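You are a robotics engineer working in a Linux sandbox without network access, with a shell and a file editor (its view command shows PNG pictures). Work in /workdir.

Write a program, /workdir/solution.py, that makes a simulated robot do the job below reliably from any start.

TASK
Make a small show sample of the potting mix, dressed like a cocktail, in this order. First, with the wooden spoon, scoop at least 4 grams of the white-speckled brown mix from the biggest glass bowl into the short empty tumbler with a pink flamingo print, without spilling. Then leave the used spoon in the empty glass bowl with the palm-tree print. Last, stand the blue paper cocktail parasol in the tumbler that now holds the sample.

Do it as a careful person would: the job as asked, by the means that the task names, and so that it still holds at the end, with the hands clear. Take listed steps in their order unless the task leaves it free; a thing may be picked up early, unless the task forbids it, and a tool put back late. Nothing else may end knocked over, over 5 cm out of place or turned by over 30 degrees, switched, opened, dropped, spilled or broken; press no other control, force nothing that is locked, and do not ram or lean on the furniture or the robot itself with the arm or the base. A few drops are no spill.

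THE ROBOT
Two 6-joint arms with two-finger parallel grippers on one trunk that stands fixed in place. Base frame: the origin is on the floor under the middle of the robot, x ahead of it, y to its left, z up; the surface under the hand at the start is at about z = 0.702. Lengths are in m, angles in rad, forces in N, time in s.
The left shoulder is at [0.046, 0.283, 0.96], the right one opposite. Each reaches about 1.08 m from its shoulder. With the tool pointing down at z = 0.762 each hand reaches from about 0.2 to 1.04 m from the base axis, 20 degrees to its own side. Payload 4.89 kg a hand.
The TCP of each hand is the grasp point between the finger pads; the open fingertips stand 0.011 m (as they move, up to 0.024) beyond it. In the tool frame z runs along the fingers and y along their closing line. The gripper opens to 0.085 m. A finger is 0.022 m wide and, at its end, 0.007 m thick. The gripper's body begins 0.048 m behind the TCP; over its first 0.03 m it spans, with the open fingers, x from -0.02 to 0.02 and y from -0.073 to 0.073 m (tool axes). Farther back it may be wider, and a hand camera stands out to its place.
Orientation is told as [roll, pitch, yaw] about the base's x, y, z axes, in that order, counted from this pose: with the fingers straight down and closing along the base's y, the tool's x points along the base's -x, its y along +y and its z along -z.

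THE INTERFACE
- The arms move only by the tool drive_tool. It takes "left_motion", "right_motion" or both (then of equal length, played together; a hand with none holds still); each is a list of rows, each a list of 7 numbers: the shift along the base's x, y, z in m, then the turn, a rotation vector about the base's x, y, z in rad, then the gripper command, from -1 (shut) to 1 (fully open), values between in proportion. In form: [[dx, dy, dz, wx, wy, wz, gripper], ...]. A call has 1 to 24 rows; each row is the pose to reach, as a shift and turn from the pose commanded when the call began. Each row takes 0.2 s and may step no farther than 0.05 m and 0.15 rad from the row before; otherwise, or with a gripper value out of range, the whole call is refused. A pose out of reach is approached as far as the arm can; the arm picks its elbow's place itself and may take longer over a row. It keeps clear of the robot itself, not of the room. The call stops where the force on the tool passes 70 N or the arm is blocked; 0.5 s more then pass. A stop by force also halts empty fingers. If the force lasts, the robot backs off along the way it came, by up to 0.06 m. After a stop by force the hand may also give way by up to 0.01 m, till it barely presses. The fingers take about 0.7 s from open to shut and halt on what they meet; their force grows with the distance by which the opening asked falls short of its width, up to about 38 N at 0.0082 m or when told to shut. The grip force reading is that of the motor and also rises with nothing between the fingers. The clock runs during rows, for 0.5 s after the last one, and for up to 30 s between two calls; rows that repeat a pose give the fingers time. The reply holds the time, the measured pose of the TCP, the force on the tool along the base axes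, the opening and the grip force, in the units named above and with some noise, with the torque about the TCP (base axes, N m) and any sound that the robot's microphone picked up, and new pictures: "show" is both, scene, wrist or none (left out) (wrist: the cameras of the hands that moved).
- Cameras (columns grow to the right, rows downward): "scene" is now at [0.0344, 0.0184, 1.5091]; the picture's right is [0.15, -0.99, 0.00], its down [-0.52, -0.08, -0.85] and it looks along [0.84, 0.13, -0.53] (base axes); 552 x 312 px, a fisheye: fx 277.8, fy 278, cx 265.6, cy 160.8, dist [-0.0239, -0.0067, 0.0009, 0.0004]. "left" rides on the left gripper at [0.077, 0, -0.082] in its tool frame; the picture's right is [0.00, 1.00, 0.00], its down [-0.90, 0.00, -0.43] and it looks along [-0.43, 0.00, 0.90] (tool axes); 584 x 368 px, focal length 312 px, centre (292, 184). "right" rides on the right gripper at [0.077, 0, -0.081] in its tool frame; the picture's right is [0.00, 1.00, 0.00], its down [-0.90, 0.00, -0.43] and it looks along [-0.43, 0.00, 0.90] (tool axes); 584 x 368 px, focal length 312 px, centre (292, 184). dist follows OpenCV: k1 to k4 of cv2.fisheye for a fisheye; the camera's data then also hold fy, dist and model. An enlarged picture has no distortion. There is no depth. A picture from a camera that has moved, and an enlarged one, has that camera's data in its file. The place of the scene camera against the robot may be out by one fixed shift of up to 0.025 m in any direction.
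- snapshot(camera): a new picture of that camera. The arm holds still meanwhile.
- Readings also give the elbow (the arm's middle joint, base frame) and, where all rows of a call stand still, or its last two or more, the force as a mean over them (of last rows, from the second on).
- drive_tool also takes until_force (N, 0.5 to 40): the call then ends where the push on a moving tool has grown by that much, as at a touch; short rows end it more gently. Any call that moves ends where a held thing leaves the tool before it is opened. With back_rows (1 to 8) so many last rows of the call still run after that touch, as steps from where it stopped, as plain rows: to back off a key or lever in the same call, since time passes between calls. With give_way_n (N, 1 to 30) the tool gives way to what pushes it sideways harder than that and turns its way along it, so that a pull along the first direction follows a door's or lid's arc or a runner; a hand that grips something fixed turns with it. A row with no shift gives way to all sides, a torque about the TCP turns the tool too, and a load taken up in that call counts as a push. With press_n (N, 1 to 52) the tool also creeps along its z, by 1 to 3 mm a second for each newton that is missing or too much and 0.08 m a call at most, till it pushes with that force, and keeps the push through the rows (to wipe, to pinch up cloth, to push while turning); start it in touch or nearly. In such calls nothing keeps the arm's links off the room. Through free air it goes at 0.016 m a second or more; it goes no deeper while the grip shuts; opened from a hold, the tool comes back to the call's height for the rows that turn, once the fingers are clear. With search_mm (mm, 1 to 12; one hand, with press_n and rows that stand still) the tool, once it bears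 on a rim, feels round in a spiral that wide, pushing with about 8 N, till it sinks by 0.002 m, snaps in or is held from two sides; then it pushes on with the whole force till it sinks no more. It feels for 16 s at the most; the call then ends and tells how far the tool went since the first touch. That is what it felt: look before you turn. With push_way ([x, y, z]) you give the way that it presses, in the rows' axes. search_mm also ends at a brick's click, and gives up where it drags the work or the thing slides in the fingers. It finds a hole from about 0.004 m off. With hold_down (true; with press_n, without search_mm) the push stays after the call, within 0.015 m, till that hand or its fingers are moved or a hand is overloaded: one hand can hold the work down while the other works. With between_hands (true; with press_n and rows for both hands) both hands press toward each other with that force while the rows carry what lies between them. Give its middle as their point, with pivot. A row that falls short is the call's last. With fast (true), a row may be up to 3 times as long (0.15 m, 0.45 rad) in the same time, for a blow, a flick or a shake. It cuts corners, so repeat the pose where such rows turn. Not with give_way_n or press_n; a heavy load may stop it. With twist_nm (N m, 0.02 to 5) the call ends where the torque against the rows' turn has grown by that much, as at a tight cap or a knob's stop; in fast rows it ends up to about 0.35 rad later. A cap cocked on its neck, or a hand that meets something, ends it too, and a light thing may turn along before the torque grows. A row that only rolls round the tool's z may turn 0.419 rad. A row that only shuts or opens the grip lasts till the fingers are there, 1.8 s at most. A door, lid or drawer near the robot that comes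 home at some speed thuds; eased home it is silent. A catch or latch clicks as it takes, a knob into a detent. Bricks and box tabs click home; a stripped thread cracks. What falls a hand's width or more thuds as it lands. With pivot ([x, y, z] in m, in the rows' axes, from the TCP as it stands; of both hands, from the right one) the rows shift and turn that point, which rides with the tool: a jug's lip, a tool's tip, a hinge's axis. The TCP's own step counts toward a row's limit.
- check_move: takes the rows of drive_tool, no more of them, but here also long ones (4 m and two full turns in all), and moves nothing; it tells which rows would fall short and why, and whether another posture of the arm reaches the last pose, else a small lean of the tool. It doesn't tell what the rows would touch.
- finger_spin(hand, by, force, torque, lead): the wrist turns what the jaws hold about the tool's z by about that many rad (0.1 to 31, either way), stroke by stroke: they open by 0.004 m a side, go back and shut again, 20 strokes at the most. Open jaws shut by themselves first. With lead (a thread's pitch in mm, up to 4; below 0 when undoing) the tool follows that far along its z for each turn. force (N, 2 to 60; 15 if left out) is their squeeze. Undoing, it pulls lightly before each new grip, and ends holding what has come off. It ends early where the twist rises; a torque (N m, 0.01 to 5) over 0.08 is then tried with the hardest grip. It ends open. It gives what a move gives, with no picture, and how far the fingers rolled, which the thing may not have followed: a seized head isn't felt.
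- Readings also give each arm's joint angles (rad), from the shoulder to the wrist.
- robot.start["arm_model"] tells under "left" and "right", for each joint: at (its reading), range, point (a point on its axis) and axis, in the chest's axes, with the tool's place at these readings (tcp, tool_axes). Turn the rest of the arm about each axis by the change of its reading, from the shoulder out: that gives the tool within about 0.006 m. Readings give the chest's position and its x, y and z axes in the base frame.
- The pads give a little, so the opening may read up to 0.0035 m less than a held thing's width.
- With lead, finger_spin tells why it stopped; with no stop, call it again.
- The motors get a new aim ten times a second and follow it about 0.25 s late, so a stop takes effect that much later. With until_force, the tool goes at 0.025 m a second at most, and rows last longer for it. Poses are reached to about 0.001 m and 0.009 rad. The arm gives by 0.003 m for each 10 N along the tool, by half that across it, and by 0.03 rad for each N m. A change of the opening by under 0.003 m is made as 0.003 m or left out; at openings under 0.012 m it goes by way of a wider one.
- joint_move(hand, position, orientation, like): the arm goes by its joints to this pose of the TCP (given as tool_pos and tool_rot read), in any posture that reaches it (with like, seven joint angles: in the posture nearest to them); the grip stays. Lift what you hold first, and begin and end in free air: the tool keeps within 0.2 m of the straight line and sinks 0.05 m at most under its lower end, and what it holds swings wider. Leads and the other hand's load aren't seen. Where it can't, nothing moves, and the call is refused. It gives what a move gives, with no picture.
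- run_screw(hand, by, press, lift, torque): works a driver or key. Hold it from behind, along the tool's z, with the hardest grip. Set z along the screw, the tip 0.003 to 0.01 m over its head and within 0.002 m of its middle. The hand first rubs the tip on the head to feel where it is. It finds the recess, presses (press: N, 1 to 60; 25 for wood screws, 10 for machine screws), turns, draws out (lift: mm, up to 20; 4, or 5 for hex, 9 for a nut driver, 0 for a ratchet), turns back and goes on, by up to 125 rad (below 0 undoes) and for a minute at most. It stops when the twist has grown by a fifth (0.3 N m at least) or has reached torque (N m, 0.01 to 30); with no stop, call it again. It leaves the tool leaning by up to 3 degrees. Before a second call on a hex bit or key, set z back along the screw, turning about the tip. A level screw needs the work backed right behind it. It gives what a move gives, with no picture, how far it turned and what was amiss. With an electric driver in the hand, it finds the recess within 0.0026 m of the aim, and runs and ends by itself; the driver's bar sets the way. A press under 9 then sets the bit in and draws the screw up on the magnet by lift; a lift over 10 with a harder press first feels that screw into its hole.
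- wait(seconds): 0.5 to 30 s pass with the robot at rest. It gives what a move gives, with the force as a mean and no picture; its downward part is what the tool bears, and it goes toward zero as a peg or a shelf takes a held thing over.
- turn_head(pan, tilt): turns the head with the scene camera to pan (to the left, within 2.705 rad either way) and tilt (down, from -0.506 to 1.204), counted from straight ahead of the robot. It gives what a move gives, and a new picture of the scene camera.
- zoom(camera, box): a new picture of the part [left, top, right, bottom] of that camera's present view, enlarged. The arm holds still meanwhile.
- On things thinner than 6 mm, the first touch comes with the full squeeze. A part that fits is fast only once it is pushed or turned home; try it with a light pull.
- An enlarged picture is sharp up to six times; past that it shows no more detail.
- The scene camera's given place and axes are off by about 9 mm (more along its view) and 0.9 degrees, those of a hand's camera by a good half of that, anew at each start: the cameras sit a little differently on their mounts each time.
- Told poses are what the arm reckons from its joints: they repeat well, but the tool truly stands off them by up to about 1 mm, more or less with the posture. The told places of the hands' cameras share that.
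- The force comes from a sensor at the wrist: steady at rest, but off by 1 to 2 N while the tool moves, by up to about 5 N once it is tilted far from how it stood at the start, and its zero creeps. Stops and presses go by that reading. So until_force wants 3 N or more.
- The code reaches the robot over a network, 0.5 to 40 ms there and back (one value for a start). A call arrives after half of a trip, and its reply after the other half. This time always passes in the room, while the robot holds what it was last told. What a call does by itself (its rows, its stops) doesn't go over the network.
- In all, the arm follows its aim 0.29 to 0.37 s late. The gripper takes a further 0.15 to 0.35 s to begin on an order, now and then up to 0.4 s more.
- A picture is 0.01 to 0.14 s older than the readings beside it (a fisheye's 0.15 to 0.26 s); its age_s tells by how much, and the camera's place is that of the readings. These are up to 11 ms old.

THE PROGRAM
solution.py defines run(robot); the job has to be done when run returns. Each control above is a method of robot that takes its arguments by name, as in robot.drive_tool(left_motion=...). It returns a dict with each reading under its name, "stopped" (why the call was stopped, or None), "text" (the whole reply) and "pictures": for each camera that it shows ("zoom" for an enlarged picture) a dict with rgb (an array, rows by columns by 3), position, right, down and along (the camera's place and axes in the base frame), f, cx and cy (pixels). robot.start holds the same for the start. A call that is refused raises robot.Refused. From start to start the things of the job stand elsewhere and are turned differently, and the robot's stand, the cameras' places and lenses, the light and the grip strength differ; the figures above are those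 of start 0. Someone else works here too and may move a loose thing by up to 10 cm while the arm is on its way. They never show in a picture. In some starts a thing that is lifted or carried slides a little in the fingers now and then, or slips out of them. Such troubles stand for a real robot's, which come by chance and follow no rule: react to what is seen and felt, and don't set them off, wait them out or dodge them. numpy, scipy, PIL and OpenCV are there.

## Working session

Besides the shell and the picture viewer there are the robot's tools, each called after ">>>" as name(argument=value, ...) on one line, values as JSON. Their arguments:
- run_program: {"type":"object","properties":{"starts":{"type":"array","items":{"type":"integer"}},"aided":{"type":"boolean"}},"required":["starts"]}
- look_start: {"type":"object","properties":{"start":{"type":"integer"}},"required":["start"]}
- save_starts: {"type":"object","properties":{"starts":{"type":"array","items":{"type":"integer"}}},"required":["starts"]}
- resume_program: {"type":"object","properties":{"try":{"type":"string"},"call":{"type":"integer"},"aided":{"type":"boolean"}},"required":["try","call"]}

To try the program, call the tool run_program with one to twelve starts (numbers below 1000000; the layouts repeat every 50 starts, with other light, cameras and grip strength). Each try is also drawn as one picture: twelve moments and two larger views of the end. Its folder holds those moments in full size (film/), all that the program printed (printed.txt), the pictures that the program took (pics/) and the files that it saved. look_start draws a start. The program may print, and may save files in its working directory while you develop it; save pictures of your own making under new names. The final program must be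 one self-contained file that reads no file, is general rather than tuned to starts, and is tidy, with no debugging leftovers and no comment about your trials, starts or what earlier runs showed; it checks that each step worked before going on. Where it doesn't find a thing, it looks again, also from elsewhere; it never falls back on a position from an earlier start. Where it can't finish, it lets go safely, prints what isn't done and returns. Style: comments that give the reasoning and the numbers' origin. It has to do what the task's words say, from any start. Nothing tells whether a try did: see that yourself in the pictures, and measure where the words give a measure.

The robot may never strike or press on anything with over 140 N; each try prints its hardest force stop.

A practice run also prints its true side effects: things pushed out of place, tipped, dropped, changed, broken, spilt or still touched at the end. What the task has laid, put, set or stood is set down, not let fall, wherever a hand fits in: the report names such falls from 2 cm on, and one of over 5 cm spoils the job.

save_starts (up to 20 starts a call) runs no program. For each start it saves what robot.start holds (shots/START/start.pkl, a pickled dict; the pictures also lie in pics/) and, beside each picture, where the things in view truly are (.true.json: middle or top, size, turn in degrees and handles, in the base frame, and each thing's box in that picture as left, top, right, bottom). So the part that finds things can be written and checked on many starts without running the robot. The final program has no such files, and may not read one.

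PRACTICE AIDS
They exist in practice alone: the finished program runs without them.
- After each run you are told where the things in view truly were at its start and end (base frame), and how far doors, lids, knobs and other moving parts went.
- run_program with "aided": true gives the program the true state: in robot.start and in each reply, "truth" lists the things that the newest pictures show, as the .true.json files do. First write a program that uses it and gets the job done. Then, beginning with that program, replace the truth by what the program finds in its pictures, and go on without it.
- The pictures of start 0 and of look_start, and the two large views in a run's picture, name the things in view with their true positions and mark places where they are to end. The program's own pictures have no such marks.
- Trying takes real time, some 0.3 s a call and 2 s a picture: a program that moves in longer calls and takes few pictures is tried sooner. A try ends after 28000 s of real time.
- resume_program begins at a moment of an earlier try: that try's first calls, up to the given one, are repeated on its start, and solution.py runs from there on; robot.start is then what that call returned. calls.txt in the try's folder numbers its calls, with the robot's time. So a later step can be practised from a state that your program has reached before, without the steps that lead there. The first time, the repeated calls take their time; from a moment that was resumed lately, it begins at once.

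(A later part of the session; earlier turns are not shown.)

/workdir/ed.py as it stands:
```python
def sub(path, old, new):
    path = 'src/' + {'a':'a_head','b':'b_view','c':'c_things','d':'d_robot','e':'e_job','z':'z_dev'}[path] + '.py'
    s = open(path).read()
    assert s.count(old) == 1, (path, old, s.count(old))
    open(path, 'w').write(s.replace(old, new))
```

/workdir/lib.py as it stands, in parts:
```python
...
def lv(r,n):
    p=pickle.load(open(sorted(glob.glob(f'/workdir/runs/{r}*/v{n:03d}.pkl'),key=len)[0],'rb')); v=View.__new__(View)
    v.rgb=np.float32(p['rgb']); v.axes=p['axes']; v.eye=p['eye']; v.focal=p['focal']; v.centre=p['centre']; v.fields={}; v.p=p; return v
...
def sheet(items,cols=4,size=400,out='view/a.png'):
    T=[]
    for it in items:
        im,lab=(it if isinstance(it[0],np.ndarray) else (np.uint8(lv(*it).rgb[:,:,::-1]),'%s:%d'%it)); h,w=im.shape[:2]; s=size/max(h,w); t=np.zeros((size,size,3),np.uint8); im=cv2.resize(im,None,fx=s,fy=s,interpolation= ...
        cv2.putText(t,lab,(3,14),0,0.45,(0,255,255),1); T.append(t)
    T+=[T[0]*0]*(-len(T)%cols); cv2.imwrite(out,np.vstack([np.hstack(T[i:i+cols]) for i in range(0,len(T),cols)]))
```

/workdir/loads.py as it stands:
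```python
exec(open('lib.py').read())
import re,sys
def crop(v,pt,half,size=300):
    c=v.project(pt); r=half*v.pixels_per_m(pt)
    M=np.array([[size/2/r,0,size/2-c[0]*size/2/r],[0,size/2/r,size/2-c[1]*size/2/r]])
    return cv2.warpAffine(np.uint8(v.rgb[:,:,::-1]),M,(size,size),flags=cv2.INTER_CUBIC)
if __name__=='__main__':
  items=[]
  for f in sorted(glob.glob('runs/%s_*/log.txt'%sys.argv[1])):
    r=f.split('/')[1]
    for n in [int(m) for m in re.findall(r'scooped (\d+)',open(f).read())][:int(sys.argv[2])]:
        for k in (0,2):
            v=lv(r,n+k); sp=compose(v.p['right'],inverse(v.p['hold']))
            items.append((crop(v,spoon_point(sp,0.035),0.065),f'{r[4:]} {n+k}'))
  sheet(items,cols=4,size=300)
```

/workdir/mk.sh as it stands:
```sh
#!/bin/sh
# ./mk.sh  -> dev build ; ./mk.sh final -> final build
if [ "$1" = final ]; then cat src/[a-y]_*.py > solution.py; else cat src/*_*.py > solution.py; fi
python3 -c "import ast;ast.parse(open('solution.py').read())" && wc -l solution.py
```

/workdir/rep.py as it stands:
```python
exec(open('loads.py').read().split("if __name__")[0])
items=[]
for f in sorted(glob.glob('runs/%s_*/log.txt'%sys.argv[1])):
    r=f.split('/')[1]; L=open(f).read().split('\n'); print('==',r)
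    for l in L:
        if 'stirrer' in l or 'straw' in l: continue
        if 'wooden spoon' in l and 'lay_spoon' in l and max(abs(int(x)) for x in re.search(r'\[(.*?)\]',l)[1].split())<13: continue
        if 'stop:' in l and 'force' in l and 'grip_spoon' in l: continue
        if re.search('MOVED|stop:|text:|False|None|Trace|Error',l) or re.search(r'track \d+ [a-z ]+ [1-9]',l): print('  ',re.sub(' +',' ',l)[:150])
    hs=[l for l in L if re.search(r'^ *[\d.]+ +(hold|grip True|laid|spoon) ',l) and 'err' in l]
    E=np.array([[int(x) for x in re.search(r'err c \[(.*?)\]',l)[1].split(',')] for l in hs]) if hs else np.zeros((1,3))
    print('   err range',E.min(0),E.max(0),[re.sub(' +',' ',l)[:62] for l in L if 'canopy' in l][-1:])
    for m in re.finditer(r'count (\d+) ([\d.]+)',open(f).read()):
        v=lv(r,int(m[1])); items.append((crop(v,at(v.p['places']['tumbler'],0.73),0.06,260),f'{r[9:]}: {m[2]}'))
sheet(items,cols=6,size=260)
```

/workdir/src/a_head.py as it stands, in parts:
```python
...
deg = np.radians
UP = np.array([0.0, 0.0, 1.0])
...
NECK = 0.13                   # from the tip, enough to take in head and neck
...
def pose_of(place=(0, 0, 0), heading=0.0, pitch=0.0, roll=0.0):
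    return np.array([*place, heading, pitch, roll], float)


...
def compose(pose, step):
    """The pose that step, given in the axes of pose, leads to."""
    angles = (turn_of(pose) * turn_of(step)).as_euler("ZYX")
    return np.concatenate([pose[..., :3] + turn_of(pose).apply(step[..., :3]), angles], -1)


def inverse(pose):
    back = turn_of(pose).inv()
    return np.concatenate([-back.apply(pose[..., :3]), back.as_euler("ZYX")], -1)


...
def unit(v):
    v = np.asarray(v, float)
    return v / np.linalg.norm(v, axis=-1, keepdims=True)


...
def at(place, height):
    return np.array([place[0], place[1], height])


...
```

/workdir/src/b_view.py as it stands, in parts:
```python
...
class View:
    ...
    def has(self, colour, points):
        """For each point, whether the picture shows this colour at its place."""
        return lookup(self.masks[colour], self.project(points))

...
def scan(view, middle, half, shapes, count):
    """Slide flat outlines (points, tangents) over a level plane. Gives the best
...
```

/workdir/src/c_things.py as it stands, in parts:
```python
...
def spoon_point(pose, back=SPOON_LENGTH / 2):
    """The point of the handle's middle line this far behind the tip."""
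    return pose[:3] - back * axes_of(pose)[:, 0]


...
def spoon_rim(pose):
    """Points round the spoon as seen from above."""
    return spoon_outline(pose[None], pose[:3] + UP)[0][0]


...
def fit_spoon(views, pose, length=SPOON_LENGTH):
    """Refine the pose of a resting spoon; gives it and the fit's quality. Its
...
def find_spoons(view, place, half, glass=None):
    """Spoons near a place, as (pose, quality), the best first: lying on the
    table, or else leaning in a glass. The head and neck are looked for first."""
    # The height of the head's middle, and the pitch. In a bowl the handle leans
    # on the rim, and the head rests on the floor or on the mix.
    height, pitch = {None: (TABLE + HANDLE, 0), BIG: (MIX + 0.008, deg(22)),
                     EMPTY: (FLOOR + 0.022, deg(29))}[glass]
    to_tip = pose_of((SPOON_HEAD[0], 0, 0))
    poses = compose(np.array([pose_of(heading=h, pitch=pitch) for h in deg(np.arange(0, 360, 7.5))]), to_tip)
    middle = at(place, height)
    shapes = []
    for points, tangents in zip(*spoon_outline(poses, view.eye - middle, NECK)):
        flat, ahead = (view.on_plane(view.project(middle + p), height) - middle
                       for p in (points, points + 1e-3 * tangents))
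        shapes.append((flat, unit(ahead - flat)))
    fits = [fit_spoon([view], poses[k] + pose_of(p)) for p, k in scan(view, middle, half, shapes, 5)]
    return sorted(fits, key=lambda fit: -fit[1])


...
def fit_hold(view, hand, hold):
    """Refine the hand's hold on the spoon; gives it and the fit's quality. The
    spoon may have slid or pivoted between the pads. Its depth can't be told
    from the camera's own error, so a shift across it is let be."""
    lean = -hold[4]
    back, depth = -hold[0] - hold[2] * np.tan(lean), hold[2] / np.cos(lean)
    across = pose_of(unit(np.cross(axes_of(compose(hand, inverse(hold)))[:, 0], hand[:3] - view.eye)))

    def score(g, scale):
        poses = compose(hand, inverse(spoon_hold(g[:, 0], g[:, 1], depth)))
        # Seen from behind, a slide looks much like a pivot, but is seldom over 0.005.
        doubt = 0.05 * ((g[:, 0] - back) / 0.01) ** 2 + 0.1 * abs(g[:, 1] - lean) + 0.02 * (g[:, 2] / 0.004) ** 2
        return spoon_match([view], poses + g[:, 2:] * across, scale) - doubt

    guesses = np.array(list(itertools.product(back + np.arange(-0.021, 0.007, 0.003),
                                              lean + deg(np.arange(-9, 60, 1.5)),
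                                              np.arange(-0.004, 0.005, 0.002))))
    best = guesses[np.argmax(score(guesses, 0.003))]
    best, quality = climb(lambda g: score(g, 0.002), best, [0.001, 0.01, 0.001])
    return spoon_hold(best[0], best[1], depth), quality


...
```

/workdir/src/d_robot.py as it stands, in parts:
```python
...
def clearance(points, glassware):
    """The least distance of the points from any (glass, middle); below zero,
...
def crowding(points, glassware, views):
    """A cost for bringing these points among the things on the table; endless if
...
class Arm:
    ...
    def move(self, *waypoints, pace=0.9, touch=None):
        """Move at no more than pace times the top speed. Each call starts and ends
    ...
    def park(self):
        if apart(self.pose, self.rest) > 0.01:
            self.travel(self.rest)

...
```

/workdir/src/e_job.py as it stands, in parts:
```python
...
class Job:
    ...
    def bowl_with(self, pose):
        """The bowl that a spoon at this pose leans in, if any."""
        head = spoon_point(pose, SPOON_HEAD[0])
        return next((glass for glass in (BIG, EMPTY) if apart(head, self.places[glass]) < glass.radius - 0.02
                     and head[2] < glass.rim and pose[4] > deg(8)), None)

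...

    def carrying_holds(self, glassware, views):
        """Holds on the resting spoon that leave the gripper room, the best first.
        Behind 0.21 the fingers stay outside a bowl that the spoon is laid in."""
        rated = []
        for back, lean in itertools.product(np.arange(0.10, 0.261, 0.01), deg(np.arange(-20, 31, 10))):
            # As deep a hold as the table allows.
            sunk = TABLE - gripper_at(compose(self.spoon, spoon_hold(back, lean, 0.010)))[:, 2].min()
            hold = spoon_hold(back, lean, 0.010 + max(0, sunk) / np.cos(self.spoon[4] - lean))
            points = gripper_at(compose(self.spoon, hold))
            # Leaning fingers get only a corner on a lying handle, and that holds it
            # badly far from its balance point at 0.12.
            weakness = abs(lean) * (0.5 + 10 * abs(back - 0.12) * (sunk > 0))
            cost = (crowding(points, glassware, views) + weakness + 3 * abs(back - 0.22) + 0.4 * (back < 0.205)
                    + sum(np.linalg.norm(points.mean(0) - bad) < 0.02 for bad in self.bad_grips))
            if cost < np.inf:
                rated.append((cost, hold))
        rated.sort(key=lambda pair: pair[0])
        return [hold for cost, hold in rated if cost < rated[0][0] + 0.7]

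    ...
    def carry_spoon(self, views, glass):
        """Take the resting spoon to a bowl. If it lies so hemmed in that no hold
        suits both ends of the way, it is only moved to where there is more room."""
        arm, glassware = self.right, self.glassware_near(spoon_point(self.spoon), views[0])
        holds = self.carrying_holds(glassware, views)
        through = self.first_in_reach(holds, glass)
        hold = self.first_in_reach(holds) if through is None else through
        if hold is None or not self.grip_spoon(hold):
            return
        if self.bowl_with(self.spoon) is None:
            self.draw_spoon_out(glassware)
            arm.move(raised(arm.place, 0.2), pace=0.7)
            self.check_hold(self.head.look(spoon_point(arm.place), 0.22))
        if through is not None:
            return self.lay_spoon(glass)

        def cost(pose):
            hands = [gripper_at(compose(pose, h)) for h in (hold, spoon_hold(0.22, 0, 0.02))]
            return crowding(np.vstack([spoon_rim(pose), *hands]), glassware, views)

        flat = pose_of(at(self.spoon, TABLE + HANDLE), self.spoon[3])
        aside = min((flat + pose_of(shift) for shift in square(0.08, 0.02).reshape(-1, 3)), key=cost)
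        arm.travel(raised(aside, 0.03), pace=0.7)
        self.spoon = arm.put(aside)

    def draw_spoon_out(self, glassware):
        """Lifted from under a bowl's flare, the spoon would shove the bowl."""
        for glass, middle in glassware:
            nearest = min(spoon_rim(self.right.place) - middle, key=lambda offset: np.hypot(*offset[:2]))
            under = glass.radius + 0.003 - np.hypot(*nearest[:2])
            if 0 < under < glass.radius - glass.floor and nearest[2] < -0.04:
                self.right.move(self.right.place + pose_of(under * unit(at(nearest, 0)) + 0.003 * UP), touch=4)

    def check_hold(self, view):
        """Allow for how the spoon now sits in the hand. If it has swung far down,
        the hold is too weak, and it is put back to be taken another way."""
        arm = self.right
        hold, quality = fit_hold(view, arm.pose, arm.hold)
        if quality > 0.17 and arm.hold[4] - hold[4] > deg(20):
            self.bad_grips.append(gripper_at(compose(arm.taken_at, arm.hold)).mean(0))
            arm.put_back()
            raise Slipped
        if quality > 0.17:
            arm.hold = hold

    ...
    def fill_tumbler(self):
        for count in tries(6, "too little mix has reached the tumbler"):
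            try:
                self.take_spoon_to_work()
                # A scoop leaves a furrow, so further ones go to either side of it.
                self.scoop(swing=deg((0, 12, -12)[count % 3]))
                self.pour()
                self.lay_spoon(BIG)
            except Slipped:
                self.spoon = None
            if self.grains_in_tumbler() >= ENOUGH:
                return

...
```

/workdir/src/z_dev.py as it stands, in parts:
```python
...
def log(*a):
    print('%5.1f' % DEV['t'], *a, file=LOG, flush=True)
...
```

```bash
cd /workdir && python3 - <<'E'
from ed import sub
sub('c','''    fits = [fit_spoon([view], poses[k] + pose_of(p)) for p, k in scan(view, middle, half, shapes, 5)]
    return sorted(fits, key=lambda fit: -fit[1])
''','''    fits = []
    for spot, k in scan(view, middle, half, shapes, 5):
        pose, quality = fit_spoon([view], poses[k] + pose_of(spot))
        # Other things can have such an outline, but not the colour as well.
        wood = view.has("wood", spoon_point(pose, np.linspace(0.01, NECK)[:, None])).mean()
        fits.append((pose, quality * min(1, wood / 0.7)))
    return sorted(fits, key=lambda fit: -fit[1])
''')
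sub('c','deg(np.arange(-9, 60, 1.5))','deg(np.arange(-9, 48, 1.5))')
s=open('src/e_job.py').read()
a=s.index("    def draw_spoon_out"); b=s.index("    def check_hold")
s=s[:a]+s[b:]
open('src/e_job.py','w').write(s)
sub('e','''    def carrying_holds(self, glassware, views):
''','''    def way_out(self, glassware):
        """The shift that draws the lying spoon from under a bowl's flare; lifted
        straight up, it would shove the bowl."""
        shift = np.zeros(3)
        for glass, middle in [] if self.bowl_with(self.spoon) else glassware:
            nearest = min(spoon_rim(self.spoon) - middle, key=lambda offset: np.hypot(*offset[:2]))
            under = glass.radius + 0.003 - np.hypot(*nearest[:2])
            if 0 < under < glass.radius - glass.floor and nearest[2] < -0.04:
                shift += under * unit(at(nearest, 0))
        return shift

    def carrying_holds(self, glassware, views):
''')
sub('e','''        rated = []
        for back, lean in''','''        rated, way_out = [], self.way_out(glassware)
        for back, lean in''')
sub('e','''            cost = (crowding(points, glassware, views) + weakness + 3 * abs(back - 0.22) + 0.4 * (back < 0.205)
                    + sum(np.linalg.norm(points.mean(0) - bad) < 0.02 for bad in self.bad_grips))
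''','''            cost = (crowding(points, glassware, views) + 50 * max(0, 0.002 - clearance(points + way_out, glassware))
                    + weakness + 3 * abs(back - 0.22) + 0.4 * (back < 0.205)
                    + sum(np.linalg.norm(points.mean(0) - bad) < 0.02 for bad in self.bad_grips))
''')
sub('e','''            self.draw_spoon_out(glassware)
''','''            arm.move(arm.place + pose_of(self.way_out(glassware) + 0.003 * UP), touch=4)
''')
sub('e','''            except Slipped:
                self.spoon = None
            if self.grains''','''            except Slipped:
                self.spoon = None
                self.right.park()
            if self.grains''')
E
grep -n "touch=4" src/e_job.py; sed -n '/def carry_spoon/,/def check_hold/p' src/e_job.py
```

```text
247:        if not arm.move(raised(grip, -0.005 * on_table), touch=4):
266:            arm.move(arm.place + pose_of(self.way_out(glassware) + 0.003 * UP), touch=4)
    def carry_spoon(self, views, glass):
        """Take the resting spoon to a bowl. If it lies so hemmed in that no hold
        suits both ends of the way, it is only moved to where there is more room."""
        arm, glassware = self.right, self.glassware_near(spoon_point(self.spoon), views[0])
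        holds = self.carrying_holds(glassware, views)
        through = self.first_in_reach(holds, glass)
        hold = self.first_in_reach(holds) if through is None else through
        if hold is None or not self.grip_spoon(hold):
            return
        if self.bowl_with(self.spoon) is None:
            arm.move(arm.place + pose_of(self.way_out(glassware) + 0.003 * UP), touch=4)
            arm.move(raised(arm.place, 0.2), pace=0.7)
            self.check_hold(self.head.look(spoon_point(arm.place), 0.22))
        if through is not None:
            return self.lay_spoon(glass)

        def cost(pose):
            hands = [gripper_at(compose(pose, h)) for h in (hold, spoon_hold(0.22, 0, 0.02))]
            return crowding(np.vstack([spoon_rim(pose), *hands]), glassware, views)

        flat = pose_of(at(self.spoon, TABLE + HANDLE), self.spoon[3])
        aside = min((flat + pose_of(shift) for shift in square(0.08, 0.02).reshape(-1, 3)), key=cost)
        arm.travel(raised(aside, 0.03), pace=0.7)
        self.spoon = arm.put(aside)

    def check_hold(self, view):
```

```bash
cd /workdir && ./mk.sh && cat > sm.py <<'E'
import sys,glob,re,json
for d in sorted(glob.glob('runs/%s_*'%sys.argv[1])): print(d, open(d+'/printed.txt').read().replace('\n',' | ')[-200:])
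E
```

```text
1432 solution.py
```

>>> run_program(starts=[11,14,62,57,58,65,66,69], aided=true)

```text
start 11: the program ran to its end; ended at 329 s after 225 calls; force stops 0; side effects: none; picture: runs/045_start11/film.png
truly, at the start (base frame, m): wooden spoon middle [0.495, -0.115, 0.71], turned 88.0 degrees; big palm-print bowl middle [0.85, -0.056, 0.758], turned -90.0 degrees; flamingo tumbler middle [0.284, 0.03, 0.745], turned -90.0 degrees; medium palm-print bowl middle [0.625, -0.125, 0.742], turned -85.0 degrees; paper cocktail parasol middle [0.871, 0.169, 0.83], turned -85.0 degrees; potted climbing plant middle [0.74, -0.32, 0.815], turned -90.0 degrees; small nursery pot middle [0.545, -0.37, 0.744], turned -90.0 degrees; flour scoop middle [0.515, 0.18, 0.723], turned -86.0 degrees; small flamingo bowl middle [0.66, 0.245, 0.738], turned -35.0 degrees; plain glass tumbler middle [0.565, 0.375, 0.745], turned -20.0 degrees; small palm-print bowl middle [0.675, 0.075, 0.738], turned -70.0 degrees; palm-print tumbler middle [0.69, 0.385, 0.745], turned 0.0 degrees; kitchen scale middle [0.585, -0.575, 0.711], turned -90.0 degrees
truly, at the end (base frame, m): wooden spoon middle [0.551, -0.152, 0.789], turned 21.0 degrees; big palm-print bowl middle [0.85, -0.056, 0.758], turned -90.0 degrees; flamingo tumbler middle [0.284, 0.03, 0.745], turned -90.0 degrees; medium palm-print bowl middle [0.625, -0.125, 0.742], turned -85.0 degrees; paper cocktail parasol middle [0.263, 0.021, 0.759], turned -88.0 degrees; small nursery pot middle [0.545, -0.37, 0.744], turned -90.0 degrees; plain glass tumbler middle [0.565, 0.375, 0.745], turned -20.0 degrees; kitchen scale tare button middle [0.499, -0.63, 0.721], slid to -0.0 (shut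 0.0, open 0.002)
truly, parts that move: left table drawer slides from 0 (shut) to 300 (open) mm: 0 at the start, 0 to 0 on the way, 0 at the end; right table drawer slides from 0 (shut) to 300 (open) mm: 0 at the start, 0 to 0 on the way, 0 at the end; pull-out reading board slides from 0 (shut) to 150 (open) mm: 150 at the start, 150 to 150 on the way, 150 at the end; kitchen scale tare button slides from 0 (shut) to 2 (open) mm: -0 at the start, -0 to -0 on the way, -0 at the end
count 10.5
count 19.3
Done.

start 14: the program ran to its end; ended at 231 s after 178 calls; force stops 0; side effects: none; picture: runs/045_start14/film.png
truly, at the start (base frame, m): wooden spoon middle [0.545, -0.165, 0.71], turned 88.0 degrees; big palm-print bowl middle [0.9, -0.105, 0.758], turned -90.0 degrees; flamingo tumbler middle [0.406, -0.078, 0.745], turned -76.0 degrees; medium palm-print bowl middle [0.675, -0.175, 0.742], turned -85.0 degrees; paper cocktail parasol middle [0.921, 0.12, 0.83], turned -85.0 degrees; small nursery pot middle [0.595, -0.42, 0.744], turned -90.0 degrees; potted climbing plant middle [0.79, -0.37, 0.815], turned -90.0 degrees; flour scoop middle [0.565, 0.13, 0.723], turned -86.0 degrees; small flamingo bowl middle [0.71, 0.195, 0.738], turned -35.0 degrees; plain glass tumbler middle [0.615, 0.325, 0.745], turned -20.0 degrees; small palm-print bowl middle [0.725, 0.025, 0.738], turned -70.0 degrees; kitchen scale middle [0.635, -0.625, 0.711], turned -90.0 degrees; kitchen scale tare button middle [0.549, -0.68, 0.721], slid to -0.0 (shut 0.0, open 0.002); palm-print tumbler middle [0.74, 0.335, 0.745], turned 0.0 degrees
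truly, at the end (base frame, m): wooden spoon middle [0.601, -0.195, 0.789], turned 15.0 degrees; big palm-print bowl middle [0.9, -0.105, 0.758], turned -90.0 degrees; flamingo tumbler middle [0.406, -0.078, 0.745], turned -76.0 degrees; medium palm-print bowl middle [0.676, -0.175, 0.742], turned -85.0 degrees; paper cocktail parasol middle [0.385, -0.091, 0.76], turned -82.0 degrees; small nursery pot middle [0.595, -0.42, 0.744], turned -90.0 degrees
truly, parts that move: kitchen scale tare button slides from 0 (shut) to 2 (open) mm: -0 at the start, -0 to -0 on the way, -0 at the end; left table drawer slides from 0 (shut) to 300 (open) mm: 0 at the start, 0 to 0 on the way, 0 at the end; pull-out reading board slides from 0 (shut) to 150 (open) mm: 150 at the start, 150 to 150 on the way, 150 at the end
count 13.9
Done.

start 62: the program ran to its end; ended at 323 s after 231 calls; force stops 0; side effects: none; picture: runs/045_start62/film.png
truly, at the start (base frame, m): wooden spoon middle [0.545, -0.065, 0.71], turned 88.0 degrees; big palm-print bowl middle [0.9, -0.006, 0.758], turned -90.0 degrees; flamingo tumbler middle [0.432, 0.031, 0.745], turned -37.0 degrees; medium palm-print bowl middle [0.675, -0.075, 0.742], turned -85.0 degrees; paper cocktail parasol middle [0.921, 0.219, 0.83], turned -85.0 degrees; flour scoop middle [0.565, 0.23, 0.723], turned -86.0 degrees; small nursery pot middle [0.595, -0.32, 0.744], turned -90.0 degrees; small flamingo bowl middle [0.71, 0.295, 0.738], turned -35.0 degrees; potted climbing plant middle [0.79, -0.27, 0.815], turned -90.0 degrees; plain glass tumbler middle [0.615, 0.425, 0.745], turned -20.0 degrees; small palm-print bowl middle [0.725, 0.125, 0.738], turned -70.0 degrees; palm-print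 tumbler middle [0.74, 0.435, 0.745], turned 0.0 degrees
truly, at the end (base frame, m): wooden spoon middle [0.603, -0.107, 0.789], turned 23.0 degrees; big palm-print bowl middle [0.9, -0.006, 0.758], turned -90.0 degrees; flamingo tumbler middle [0.432, 0.031, 0.745], turned -37.0 degrees; medium palm-print bowl middle [0.675, -0.075, 0.742], turned -85.0 degrees; paper cocktail parasol middle [0.413, 0.019, 0.759], turned -83.0 degrees; plain glass tumbler middle [0.615, 0.425, 0.745], turned -20.0 degrees; small nursery pot middle [0.595, -0.32, 0.744], turned -90.0 degrees; kitchen scale tare button middle [0.549, -0.58, 0.721], slid to -0.0 (shut 0.0, open 0.002)
truly, parts that move: kitchen scale tare button slides from 0 (shut) to 2 (open) mm: -0 at the start, -0 to -0 on the way, -0 at the end; left table drawer slides from 0 (shut) to 300 (open) mm: 0 at the start, 0 to 0 on the way, 0 at the end; right table drawer slides from 0 (shut) to 300 (open) mm: 0 at the start, 0 to 0 on the way, 0 at the end
count 10.3
count 13.6
Done.

start 57: the program ran to its end; ended at 244 s after 183 calls; force stops 0; side effects: none; picture: runs/045_start57/film.png
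truly, at the start (base frame, m): wooden spoon middle [0.569, -0.176, 0.71], turned -88.0 degrees; big palm-print bowl middle [0.95, -0.106, 0.758], turned -90.0 degrees; flamingo tumbler middle [0.384, -0.041, 0.745], turned -170.0 degrees; medium palm-print bowl middle [0.725, -0.175, 0.742], turned -85.0 degrees; paper cocktail parasol middle [0.971, 0.119, 0.83], turned -85.0 degrees; flour scoop middle [0.615, 0.13, 0.723], turned -86.0 degrees; small flamingo bowl middle [0.76, 0.195, 0.738], turned -35.0 degrees; plain glass tumbler middle [0.665, 0.325, 0.745], turned -20.0 degrees; small palm-print bowl middle [0.775, 0.025, 0.738], turned -70.0 degrees; palm-print tumbler middle [0.79, 0.335, 0.745], turned 0.0 degrees; small nursery pot middle [0.645, -0.42, 0.744], turned -90.0 degrees; potted tradescantia middle [0.959, 0.258, 0.863], turned -90.0 degrees; tall flamingo glass middle [0.979, 0.12, 0.782], turned -90.0 degrees; potted climbing plant middle [0.84, -0.37, 0.815], turned -90.0 degrees
truly, at the end (base frame, m): wooden spoon middle [0.651, -0.194, 0.788], turned 14.0 degrees; big palm-print bowl middle [0.95, -0.106, 0.758], turned -90.0 degrees; flamingo tumbler middle [0.384, -0.041, 0.745], turned -170.0 degrees; medium palm-print bowl middle [0.725, -0.175, 0.742], turned -85.0 degrees; paper cocktail parasol middle [0.363, -0.056, 0.76], turned -83.0 degrees
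truly, parts that move: left table drawer slides from 0 (shut) to 300 (open) mm: 0 at the start, 0 to 0 on the way, 0 at the end; pull-out reading board slides from 0 (shut) to 150 (open) mm: 150 at the start, 150 to 150 on the way, 150 at the end
count 15.0
Done.

start 58: the program ran to its end; ended at 327 s after 226 calls; force stops 0; side effects: none; picture: runs/045_start58/film.png
truly, at the start (base frame, m): wooden spoon middle [0.505, -0.204, 0.71], turned -83.0 degrees; big palm-print bowl middle [0.9, -0.105, 0.758], turned -90.0 degrees; flamingo tumbler middle [0.387, -0.084, 0.745], turned 21.0 degrees; medium palm-print bowl middle [0.675, -0.175, 0.742], turned -85.0 degrees; paper cocktail parasol middle [0.921, 0.12, 0.83], turned -85.0 degrees; small nursery pot middle [0.595, -0.42, 0.744], turned -90.0 degrees; small flamingo bowl middle [0.71, 0.195, 0.738], turned -35.0 degrees; flour scoop middle [0.565, 0.13, 0.723], turned -86.0 degrees; potted climbing plant middle [0.79, -0.37, 0.815], turned -90.0 degrees; small palm-print bowl middle [0.725, 0.025, 0.738], turned -70.0 degrees; plain glass tumbler middle [0.615, 0.325, 0.745], turned -20.0 degrees; palm-print tumbler middle [0.74, 0.335, 0.745], turned 0.0 degrees; tall flamingo glass middle [0.929, 0.121, 0.782], turned -90.0 degrees; potted tradescantia middle [0.909, 0.259, 0.863], turned -90.0 degrees
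truly, at the end (base frame, m): wooden spoon middle [0.601, -0.195, 0.788], turned 15.0 degrees; big palm-print bowl middle [0.9, -0.105, 0.758], turned -90.0 degrees; flamingo tumbler middle [0.388, -0.084, 0.745], turned 20.0 degrees; medium palm-print bowl middle [0.675, -0.175, 0.742], turned -85.0 degrees; paper cocktail parasol middle [0.367, -0.098, 0.76], turned -82.0 degrees; small nursery pot middle [0.595, -0.42, 0.744], turned -90.0 degrees
truly, parts that move: left table drawer slides from 0 (shut) to 300 (open) mm: 0 at the start, 0 to 0 on the way, 0 at the end; right table drawer slides from 0 (shut) to 300 (open) mm: 0 at the start, 0 to 0 on the way, 0 at the end; pull-out reading board slides from 0 (shut) to 150 (open) mm: 150 at the start, 150 to 150 on the way, 150 at the end
count 10.4
count 19.5
Done.

start 65: the program ran to its end; ended at 242 s after 178 calls; force stops 0; side effects: none; picture: runs/045_start65/film.png
truly, at the start (base frame, m): wooden spoon middle [0.545, -0.165, 0.71], turned 88.0 degrees; big palm-print bowl middle [0.9, -0.105, 0.758], turned -90.0 degrees; flamingo tumbler middle [0.37, -0.064, 0.745], turned -128.0 degrees; medium palm-print bowl middle [0.675, -0.175, 0.742], turned -85.0 degrees; paper cocktail parasol middle [0.921, 0.12, 0.83], turned -85.0 degrees; small nursery pot middle [0.595, -0.42, 0.744], turned -90.0 degrees; potted climbing plant middle [0.79, -0.37, 0.815], turned -90.0 degrees; flour scoop middle [0.565, 0.13, 0.723], turned -86.0 degrees; small flamingo bowl middle [0.71, 0.195, 0.738], turned -35.0 degrees; plain glass tumbler middle [0.615, 0.325, 0.745], turned -20.0 degrees; small palm-print bowl middle [0.725, 0.025, 0.738], turned -70.0 degrees; kitchen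 scale middle [0.635, -0.625, 0.711], turned -90.0 degrees; kitchen scale tare button middle [0.549, -0.68, 0.721], slid to -0.0 (shut 0.0, open 0.002); palm-print tumbler middle [0.74, 0.335, 0.745], turned 0.0 degrees
truly, at the end (base frame, m): wooden spoon middle [0.6, -0.196, 0.789], turned 14.0 degrees; big palm-print bowl middle [0.9, -0.105, 0.758], turned -90.0 degrees; flamingo tumbler middle [0.37, -0.064, 0.745], turned -128.0 degrees; medium palm-print bowl middle [0.675, -0.175, 0.742], turned -85.0 degrees; paper cocktail parasol middle [0.348, -0.075, 0.76], turned -88.0 degrees; small nursery pot middle [0.595, -0.42, 0.744], turned -90.0 degrees
truly, parts that move: kitchen scale tare button slides from 0 (shut) to 2 (open) mm: -0 at the start, -0 to -0 on the way, -0 at the end; left table drawer slides from 0 (shut) to 300 (open) mm: 0 at the start, 0 to 0 on the way, 0 at the end; right table drawer slides from 0 (shut) to 300 (open) mm: 0 at the start, 0 to 0 on the way, 0 at the end
count 14.5
Done.

start 66: the program ran to its end; ended at 328 s after 226 calls; force stops 0; side effects: none; picture: runs/045_start66/film.png
truly, at the start (base frame, m): wooden spoon middle [0.545, -0.115, 0.71], turned 88.0 degrees; big palm-print bowl middle [0.9, -0.056, 0.758], turned -90.0 degrees; flamingo tumbler middle [0.434, 0.053, 0.745], turned -92.0 degrees; medium palm-print bowl middle [0.675, -0.125, 0.742], turned -85.0 degrees; paper cocktail parasol middle [0.921, 0.169, 0.83], turned -85.0 degrees; small flamingo bowl middle [0.71, 0.245, 0.738], turned -35.0 degrees; flour scoop middle [0.565, 0.18, 0.723], turned -86.0 degrees; small palm-print bowl middle [0.725, 0.075, 0.738], turned -70.0 degrees; plain glass tumbler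 middle [0.615, 0.375, 0.745], turned -20.0 degrees; palm-print tumbler middle [0.74, 0.385, 0.745], turned 0.0 degrees; small nursery pot middle [0.595, -0.37, 0.744], turned -90.0 degrees; tall flamingo glass middle [0.929, 0.17, 0.782], turned -90.0 degrees; potted climbing plant middle [0.79, -0.32, 0.815], turned -90.0 degrees; potted tradescantia middle [0.909, 0.308, 0.863], turned -90.0 degrees
truly, at the end (base frame, m): wooden spoon middle [0.602, -0.151, 0.789], turned 19.0 degrees; big palm-print bowl middle [0.9, -0.056, 0.758], turned -90.0 degrees; flamingo tumbler middle [0.434, 0.053, 0.745], turned -92.0 degrees; medium palm-print bowl middle [0.675, -0.125, 0.742], turned -85.0 degrees; paper cocktail parasol middle [0.414, 0.04, 0.759], turned -82.0 degrees; small nursery pot middle [0.595, -0.37, 0.744], turned -90.0 degrees; plain glass tumbler middle [0.615, 0.375, 0.745], turned -20.0 degrees
truly, parts that move: kitchen scale tare button slides from 0 (shut) to 2 (open) mm: -0 at the start, -0 to -0 on the way, -0 at the end; left table drawer slides from 0 (shut) to 300 (open) mm: 0 at the start, 0 to 0 on the way, 0 at the end; right table drawer slides from 0 (shut) to 300 (open) mm: 0 at the start, 0 to 0 on the way, 0 at the end; pull-out reading board slides from 0 (shut) to 150 (open) mm: 150 at the start, 150 to 150 on the way, 150 at the end
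count 10.7
count 17.2
Done.

start 69: the program ran to its end; ended at 419 s after 273 calls; force stops 0; side effects: none; picture: runs/045_start69/film.png
truly, at the start (base frame, m): wooden spoon middle [0.495, -0.165, 0.71], turned 88.0 degrees; big palm-print bowl middle [0.85, -0.106, 0.758], turned -90.0 degrees; flamingo tumbler middle [0.308, -0.058, 0.745], turned -37.0 degrees; medium palm-print bowl middle [0.625, -0.175, 0.742], turned -85.0 degrees; paper cocktail parasol middle [0.871, 0.119, 0.83], turned -85.0 degrees; potted climbing plant middle [0.74, -0.37, 0.815], turned -90.0 degrees; flour scoop middle [0.515, 0.13, 0.723], turned -86.0 degrees; small nursery pot middle [0.545, -0.42, 0.744], turned -90.0 degrees; small flamingo bowl middle [0.66, 0.195, 0.738], turned -35.0 degrees; small palm-print bowl middle [0.675, 0.025, 0.738], turned -70.0 degrees; plain glass tumbler middle [0.565, 0.325, 0.745], turned -20.0 degrees; palm-print tumbler middle [0.69, 0.335, 0.745], turned 0.0 degrees; kitchen scale middle [0.585, -0.625, 0.711], turned -90.0 degrees; tall flamingo glass middle [0.879, 0.12, 0.782], turned -90.0 degrees; potted tradescantia middle [0.859, 0.259, 0.863], turned -90.0 degrees
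truly, at the end (base frame, m): wooden spoon middle [0.551, -0.197, 0.789], turned 16.0 degrees; big palm-print bowl middle [0.85, -0.106, 0.758], turned -90.0 degrees; flamingo tumbler middle [0.308, -0.058, 0.745], turned -37.0 degrees; medium palm-print bowl middle [0.625, -0.175, 0.742], turned -85.0 degrees; paper cocktail parasol middle [0.289, -0.069, 0.758], turned -88.0 degrees; small nursery pot middle [0.545, -0.42, 0.744], turned -90.0 degrees; plain glass tumbler middle [0.565, 0.325, 0.745], turned -20.0 degrees
truly, parts that move: left table drawer slides from 0 (shut) to 300 (open) mm: 0 at the start, 0 to 0 on the way, 0 at the end; pull-out reading board slides from 0 (shut) to 150 (open) mm: 150 at the start, 150 to 150 on the way, 150 at the end
count 11.1
count 11.3
count 16.6
Done.
```

```bash
cd /workdir && python3 rep.py 045 | cut -c1-150 | awk '/check:/{next} /None q/{next} /row 2 .* the force/{next} 1' | head -90
```

```text
== 045_start11
   317.9 * MOVED paper cocktail parasol [-2 4 -3] tilt 18 stand_parasol>set_parasol
   err range [-4 -1 -5] [6 1 3] ['323.5 canopy 67 2 [254 24 786] 164.6 18 miss 0.2 [-3 1 61]']
== 045_start14
   err range [-3 -2 -8] [5 1 2] ['224.7 canopy 52 2 [379 -94 788] 170.2 13 miss 0.2 [ 0 2 61]']
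== 045_start57
   err range [-4 -3 -7] [8 0 0] ['238.4 canopy 52 2 [359 -60 789] 169.4 12 miss 0.2 [ 0 0 61]']
== 045_start58
   120.9 * MOVED flamingo tumbler [ 1 -1 0] tilt 1 fill_tumbler>pour
   err range [-10  -2  -7] [2 1 2] ['321.2 canopy 67 2 [ 362 -101 789] 9.8 12 miss 0.3 [ 1 -1 3]']
== 045_start62
   err range [-4 -1 -5] [6 4 3] ['318.1 canopy 67 2 [404 16 787] 166.8 16 miss 0.2 [ 0 3 61]']
== 045_start65
   err range [-5 -2 -6] [2 2 2] ['235.7 canopy 52 2 [342 -77 786] 10.3 13 miss 0.2 [-1 -3 5]']
== 045_start66
   err range [-4 -1 -5] [4 1 4] ['322.9 canopy 67 2 [407 37 787] 11.8 15 miss 0.2 [ 1 -2 3]']
== 045_start69
   407.4 * MOVED paper cocktail parasol [ 2 3 -4] tilt 19 stand_parasol>set_parasol
   err range [-12  -1  -6] [3 2 5] ['412.8 canopy 82 2 [280 -70 786] 165.0 19 miss 0.3 [ 0 -1 61]']
```

```bash
cd /workdir && grep -E "hold|grip|laid|scooped|count|stop|poured" runs/045_start69/log.txt | cut -c1-120 | sed -n 5,40p; grep -E "hold|grip|laid|scooped|count|stop|poured|MOVED" runs/045_start58/log.txt | cut -c1-120 | sed -n 5,16p; python3 - <<'E'
exec(open('loads.py').read().split("if __name__")[0])
items=[]
for r in ('045_start69','045_start58'):
    t=open(f'runs/{r}/log.txt').read()
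    for n,c in zip(re.findall(r'scooped (\d+)',t),re.findall(r'count (\d+)',t)):
        n=int(n)
        for k in (0,2):
            v=lv(r,n+k); sp=compose(v.p['right'],inverse(v.p['hold']))
            items.append((crop(v,spoon_point(sp,0.035),0.065),f'{r[4:]} {n+k}'))
        v=lv(r,int(c)); items.append((crop(v,at(v.p['places']['tumbler'],0.73),0.06,260),c))
sheet(items,cols=6,size=260)
E
```

```text
 71.5 laid big bowl 19.9 err c [3, 1, -3] h [4, 1, -2]
 84.2 grip True [-145    6] 36.0 [-145    6] 36.0 0.0108 err c [-5, 1, 4] h [-4, 1, 6]
 86.0   hold 23 [-146    6] 36.8 q 0.33 err c [-6, 1, 3] h [-5, 0, 4]
107.2 scooped 25
115.3   hold 26 [-142    7] 33.9 q 0.28 err c [-4, -1, 3] h [-3, 0, 7]
116.5   hold 27 [-140    7] 33.9 q 0.29 err c [-4, -1, 1] h [-3, 0, 5]
131.9 poured
142.0   hold 28 [-134    6] 37.2 q 0.25 err c [-2, 1, -3] h [-2, 1, -3]
149.3 laid big bowl 20.4 err c [0, -1, -3] h [1, 0, -1]
158.4 count 31 11.1
171.4 grip True [-145    6] 36.0 [-145    6] 36.0 0.0111 err c [-5, 0, 3] h [-5, 0, 5]
177.9   hold 38 [-145    6] 37.0 q 0.25 err c [-6, 1, 3] h [-5, 1, 4]
199.0 scooped 40
206.4   hold 41 [-142    7] 33.9 q 0.26 err c [-2, 0, 4] h [-1, -1, 8]
207.5   hold 42 [-140    7] 34.1 q 0.22 err c [0, -1, 4] h [1, 0, 8]
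223.2 poured
233.3   hold 43 [-146    6] 36.4 q 0.25 err c [-7, 1, 3] h [-6, 1, 5]
241.2 laid big bowl 20.0 err c [-4, 0, -2] h [-3, 1, 1]
250.2 count 46 11.3
263.2 grip True [-145    6] 36.0 [-145    6] 36.0 0.0105 err c [-6, 1, 4] h [-6, 1, 6]
268.4   hold 53 [-147    6] 36.1 q 0.27 err c [-9, 1, 4] h [-9, 1, 6]
289.6 scooped 55
298.5   hold 56 [-140    7] 32.1 q 0.21 err c [-6, -1, 2] h [-5, 0, 8]
299.7   hold 57 [-137    7] 33.4 q 0.22 err c [-2, -1, 2] h [-2, 0, 6]
315.1 poured
325.2   hold 58 [-130    7] 34.9 q 0.27 err c [-2, 1, -4] h [-1, 0, -3]
329.9    stop: stopped in row 2 (right hand): the force fill_tumbler>lay_spoon
333.2 laid big bowl 19.9 err c [-2, 2, -4] h [-1, 3, -1]
342.2 count 61 16.6
356.0 grip True [-220   10] 0.0 [-220   10] 0.0 0.0119 err c [-12, 1, 5] h [-11, 1, 5]
364.1   hold 68 [-214   10] -1.6 q 0.30 err c [-5, 1, 4] h [-5, 0, 6]
373.2 laid empty bowl 31.8 err c [0, 0, -6] h [0, -1, -7]
 71.3 laid big bowl 20.0 err c [-2, 0, -2] h [-1, 0, -1]
 84.0 grip True [-145    6] 36.0 [-145    6] 36.0 0.0108 err c [0, 0, 1] h [0, 0, 2]
 85.6   hold 23 [-149    6] 36.6 q 0.28 err c [-5, -1, 0] h [-4, 0, 1]
106.3 scooped 25
114.4   hold 26 [-143    7] 29.1 q 0.22 err c [-10, -1, 1] h [-9, 0, 9]
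115.5   hold 27 [-135    7] 30.9 q 0.22 err c [-3, 0, -1] h [-2, 0, 6]
120.9    * MOVED flamingo tumbler [ 1 -1  0] tilt 1 fill_tumbler>pour
130.9 poured
141.0   hold 28 [-134    6] 36.7 q 0.20 err c [-1, -1, -3] h [0, 0, -2]
145.4    stop: stopped in row 2 (right hand): the force fill_tumbler>lay_spoon
148.8 laid big bowl 20.1 err c [2, -1, -4] h [3, 0, -1]
158.3 count 31 10.4
```

View /workdir/view/a.png

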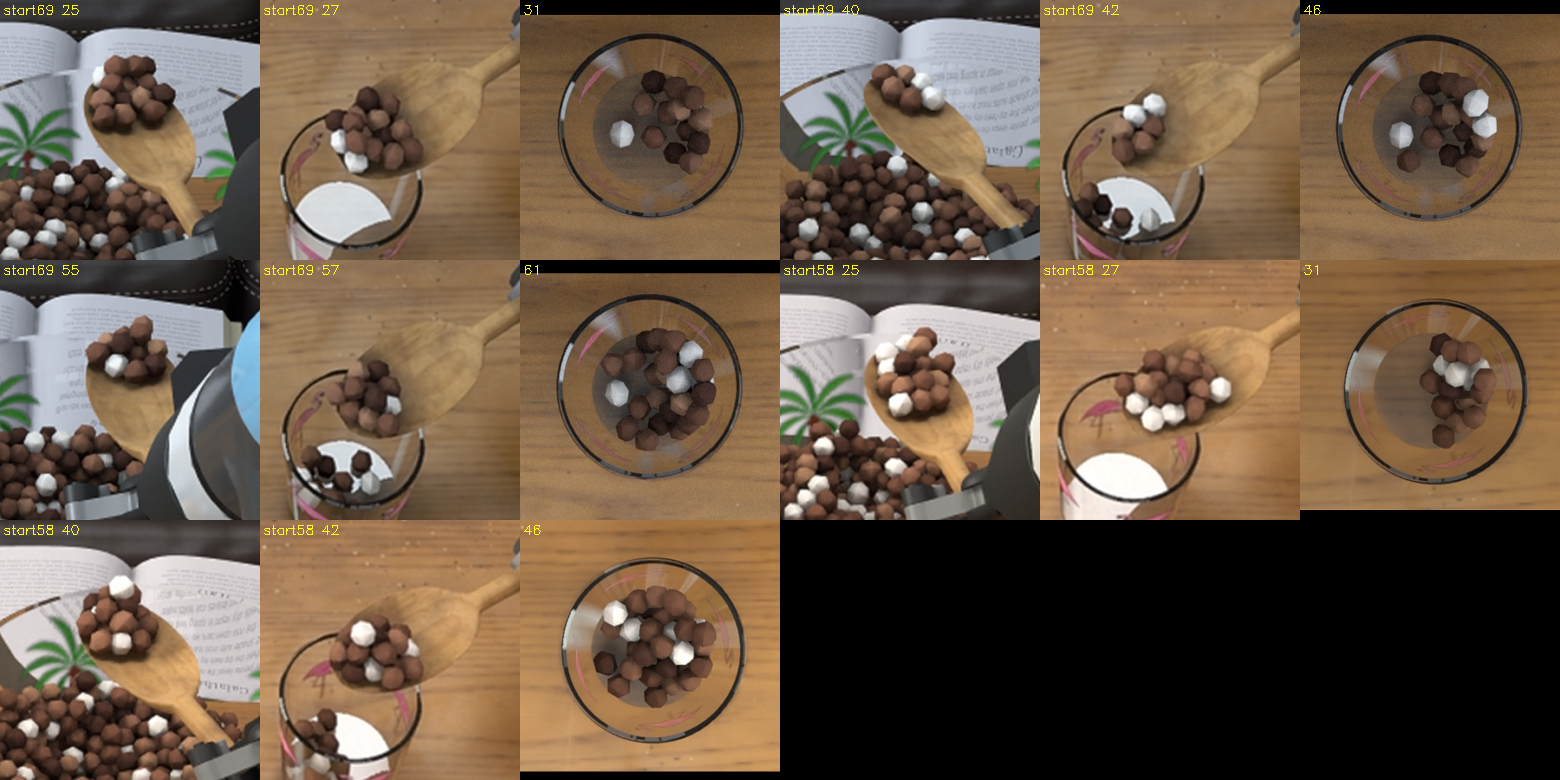

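```bash
cd /workdir && python3 - <<'E'
exec(open('loads.py').read().split("if __name__")[0])
items=[]
for f in sorted(glob.glob('runs/0[34]*/log.txt')):
    r=f.split('/')[1]; t=open(f).read()
    S=re.findall(r'scooped (\d+)',t); C=re.findall(r'count (\d+) ([\d.]+)',t)
    if S and C and 12<=float(C[0][1])<13.3:
        v=lv(r,int(S[0])+2); sp=compose(v.p['right'],inverse(v.p['hold']))
        items.append((crop(v,spoon_point(sp,0.025),0.045),f'{r}'))
        v=lv(r,int(C[0][0])); items.append((crop(v,at(v.p['places']['tumbler'],0.73),0.045,300),C[0][1]))
sheet(items[:12],cols=4,size=300)
E
```

```text
(no output)
```

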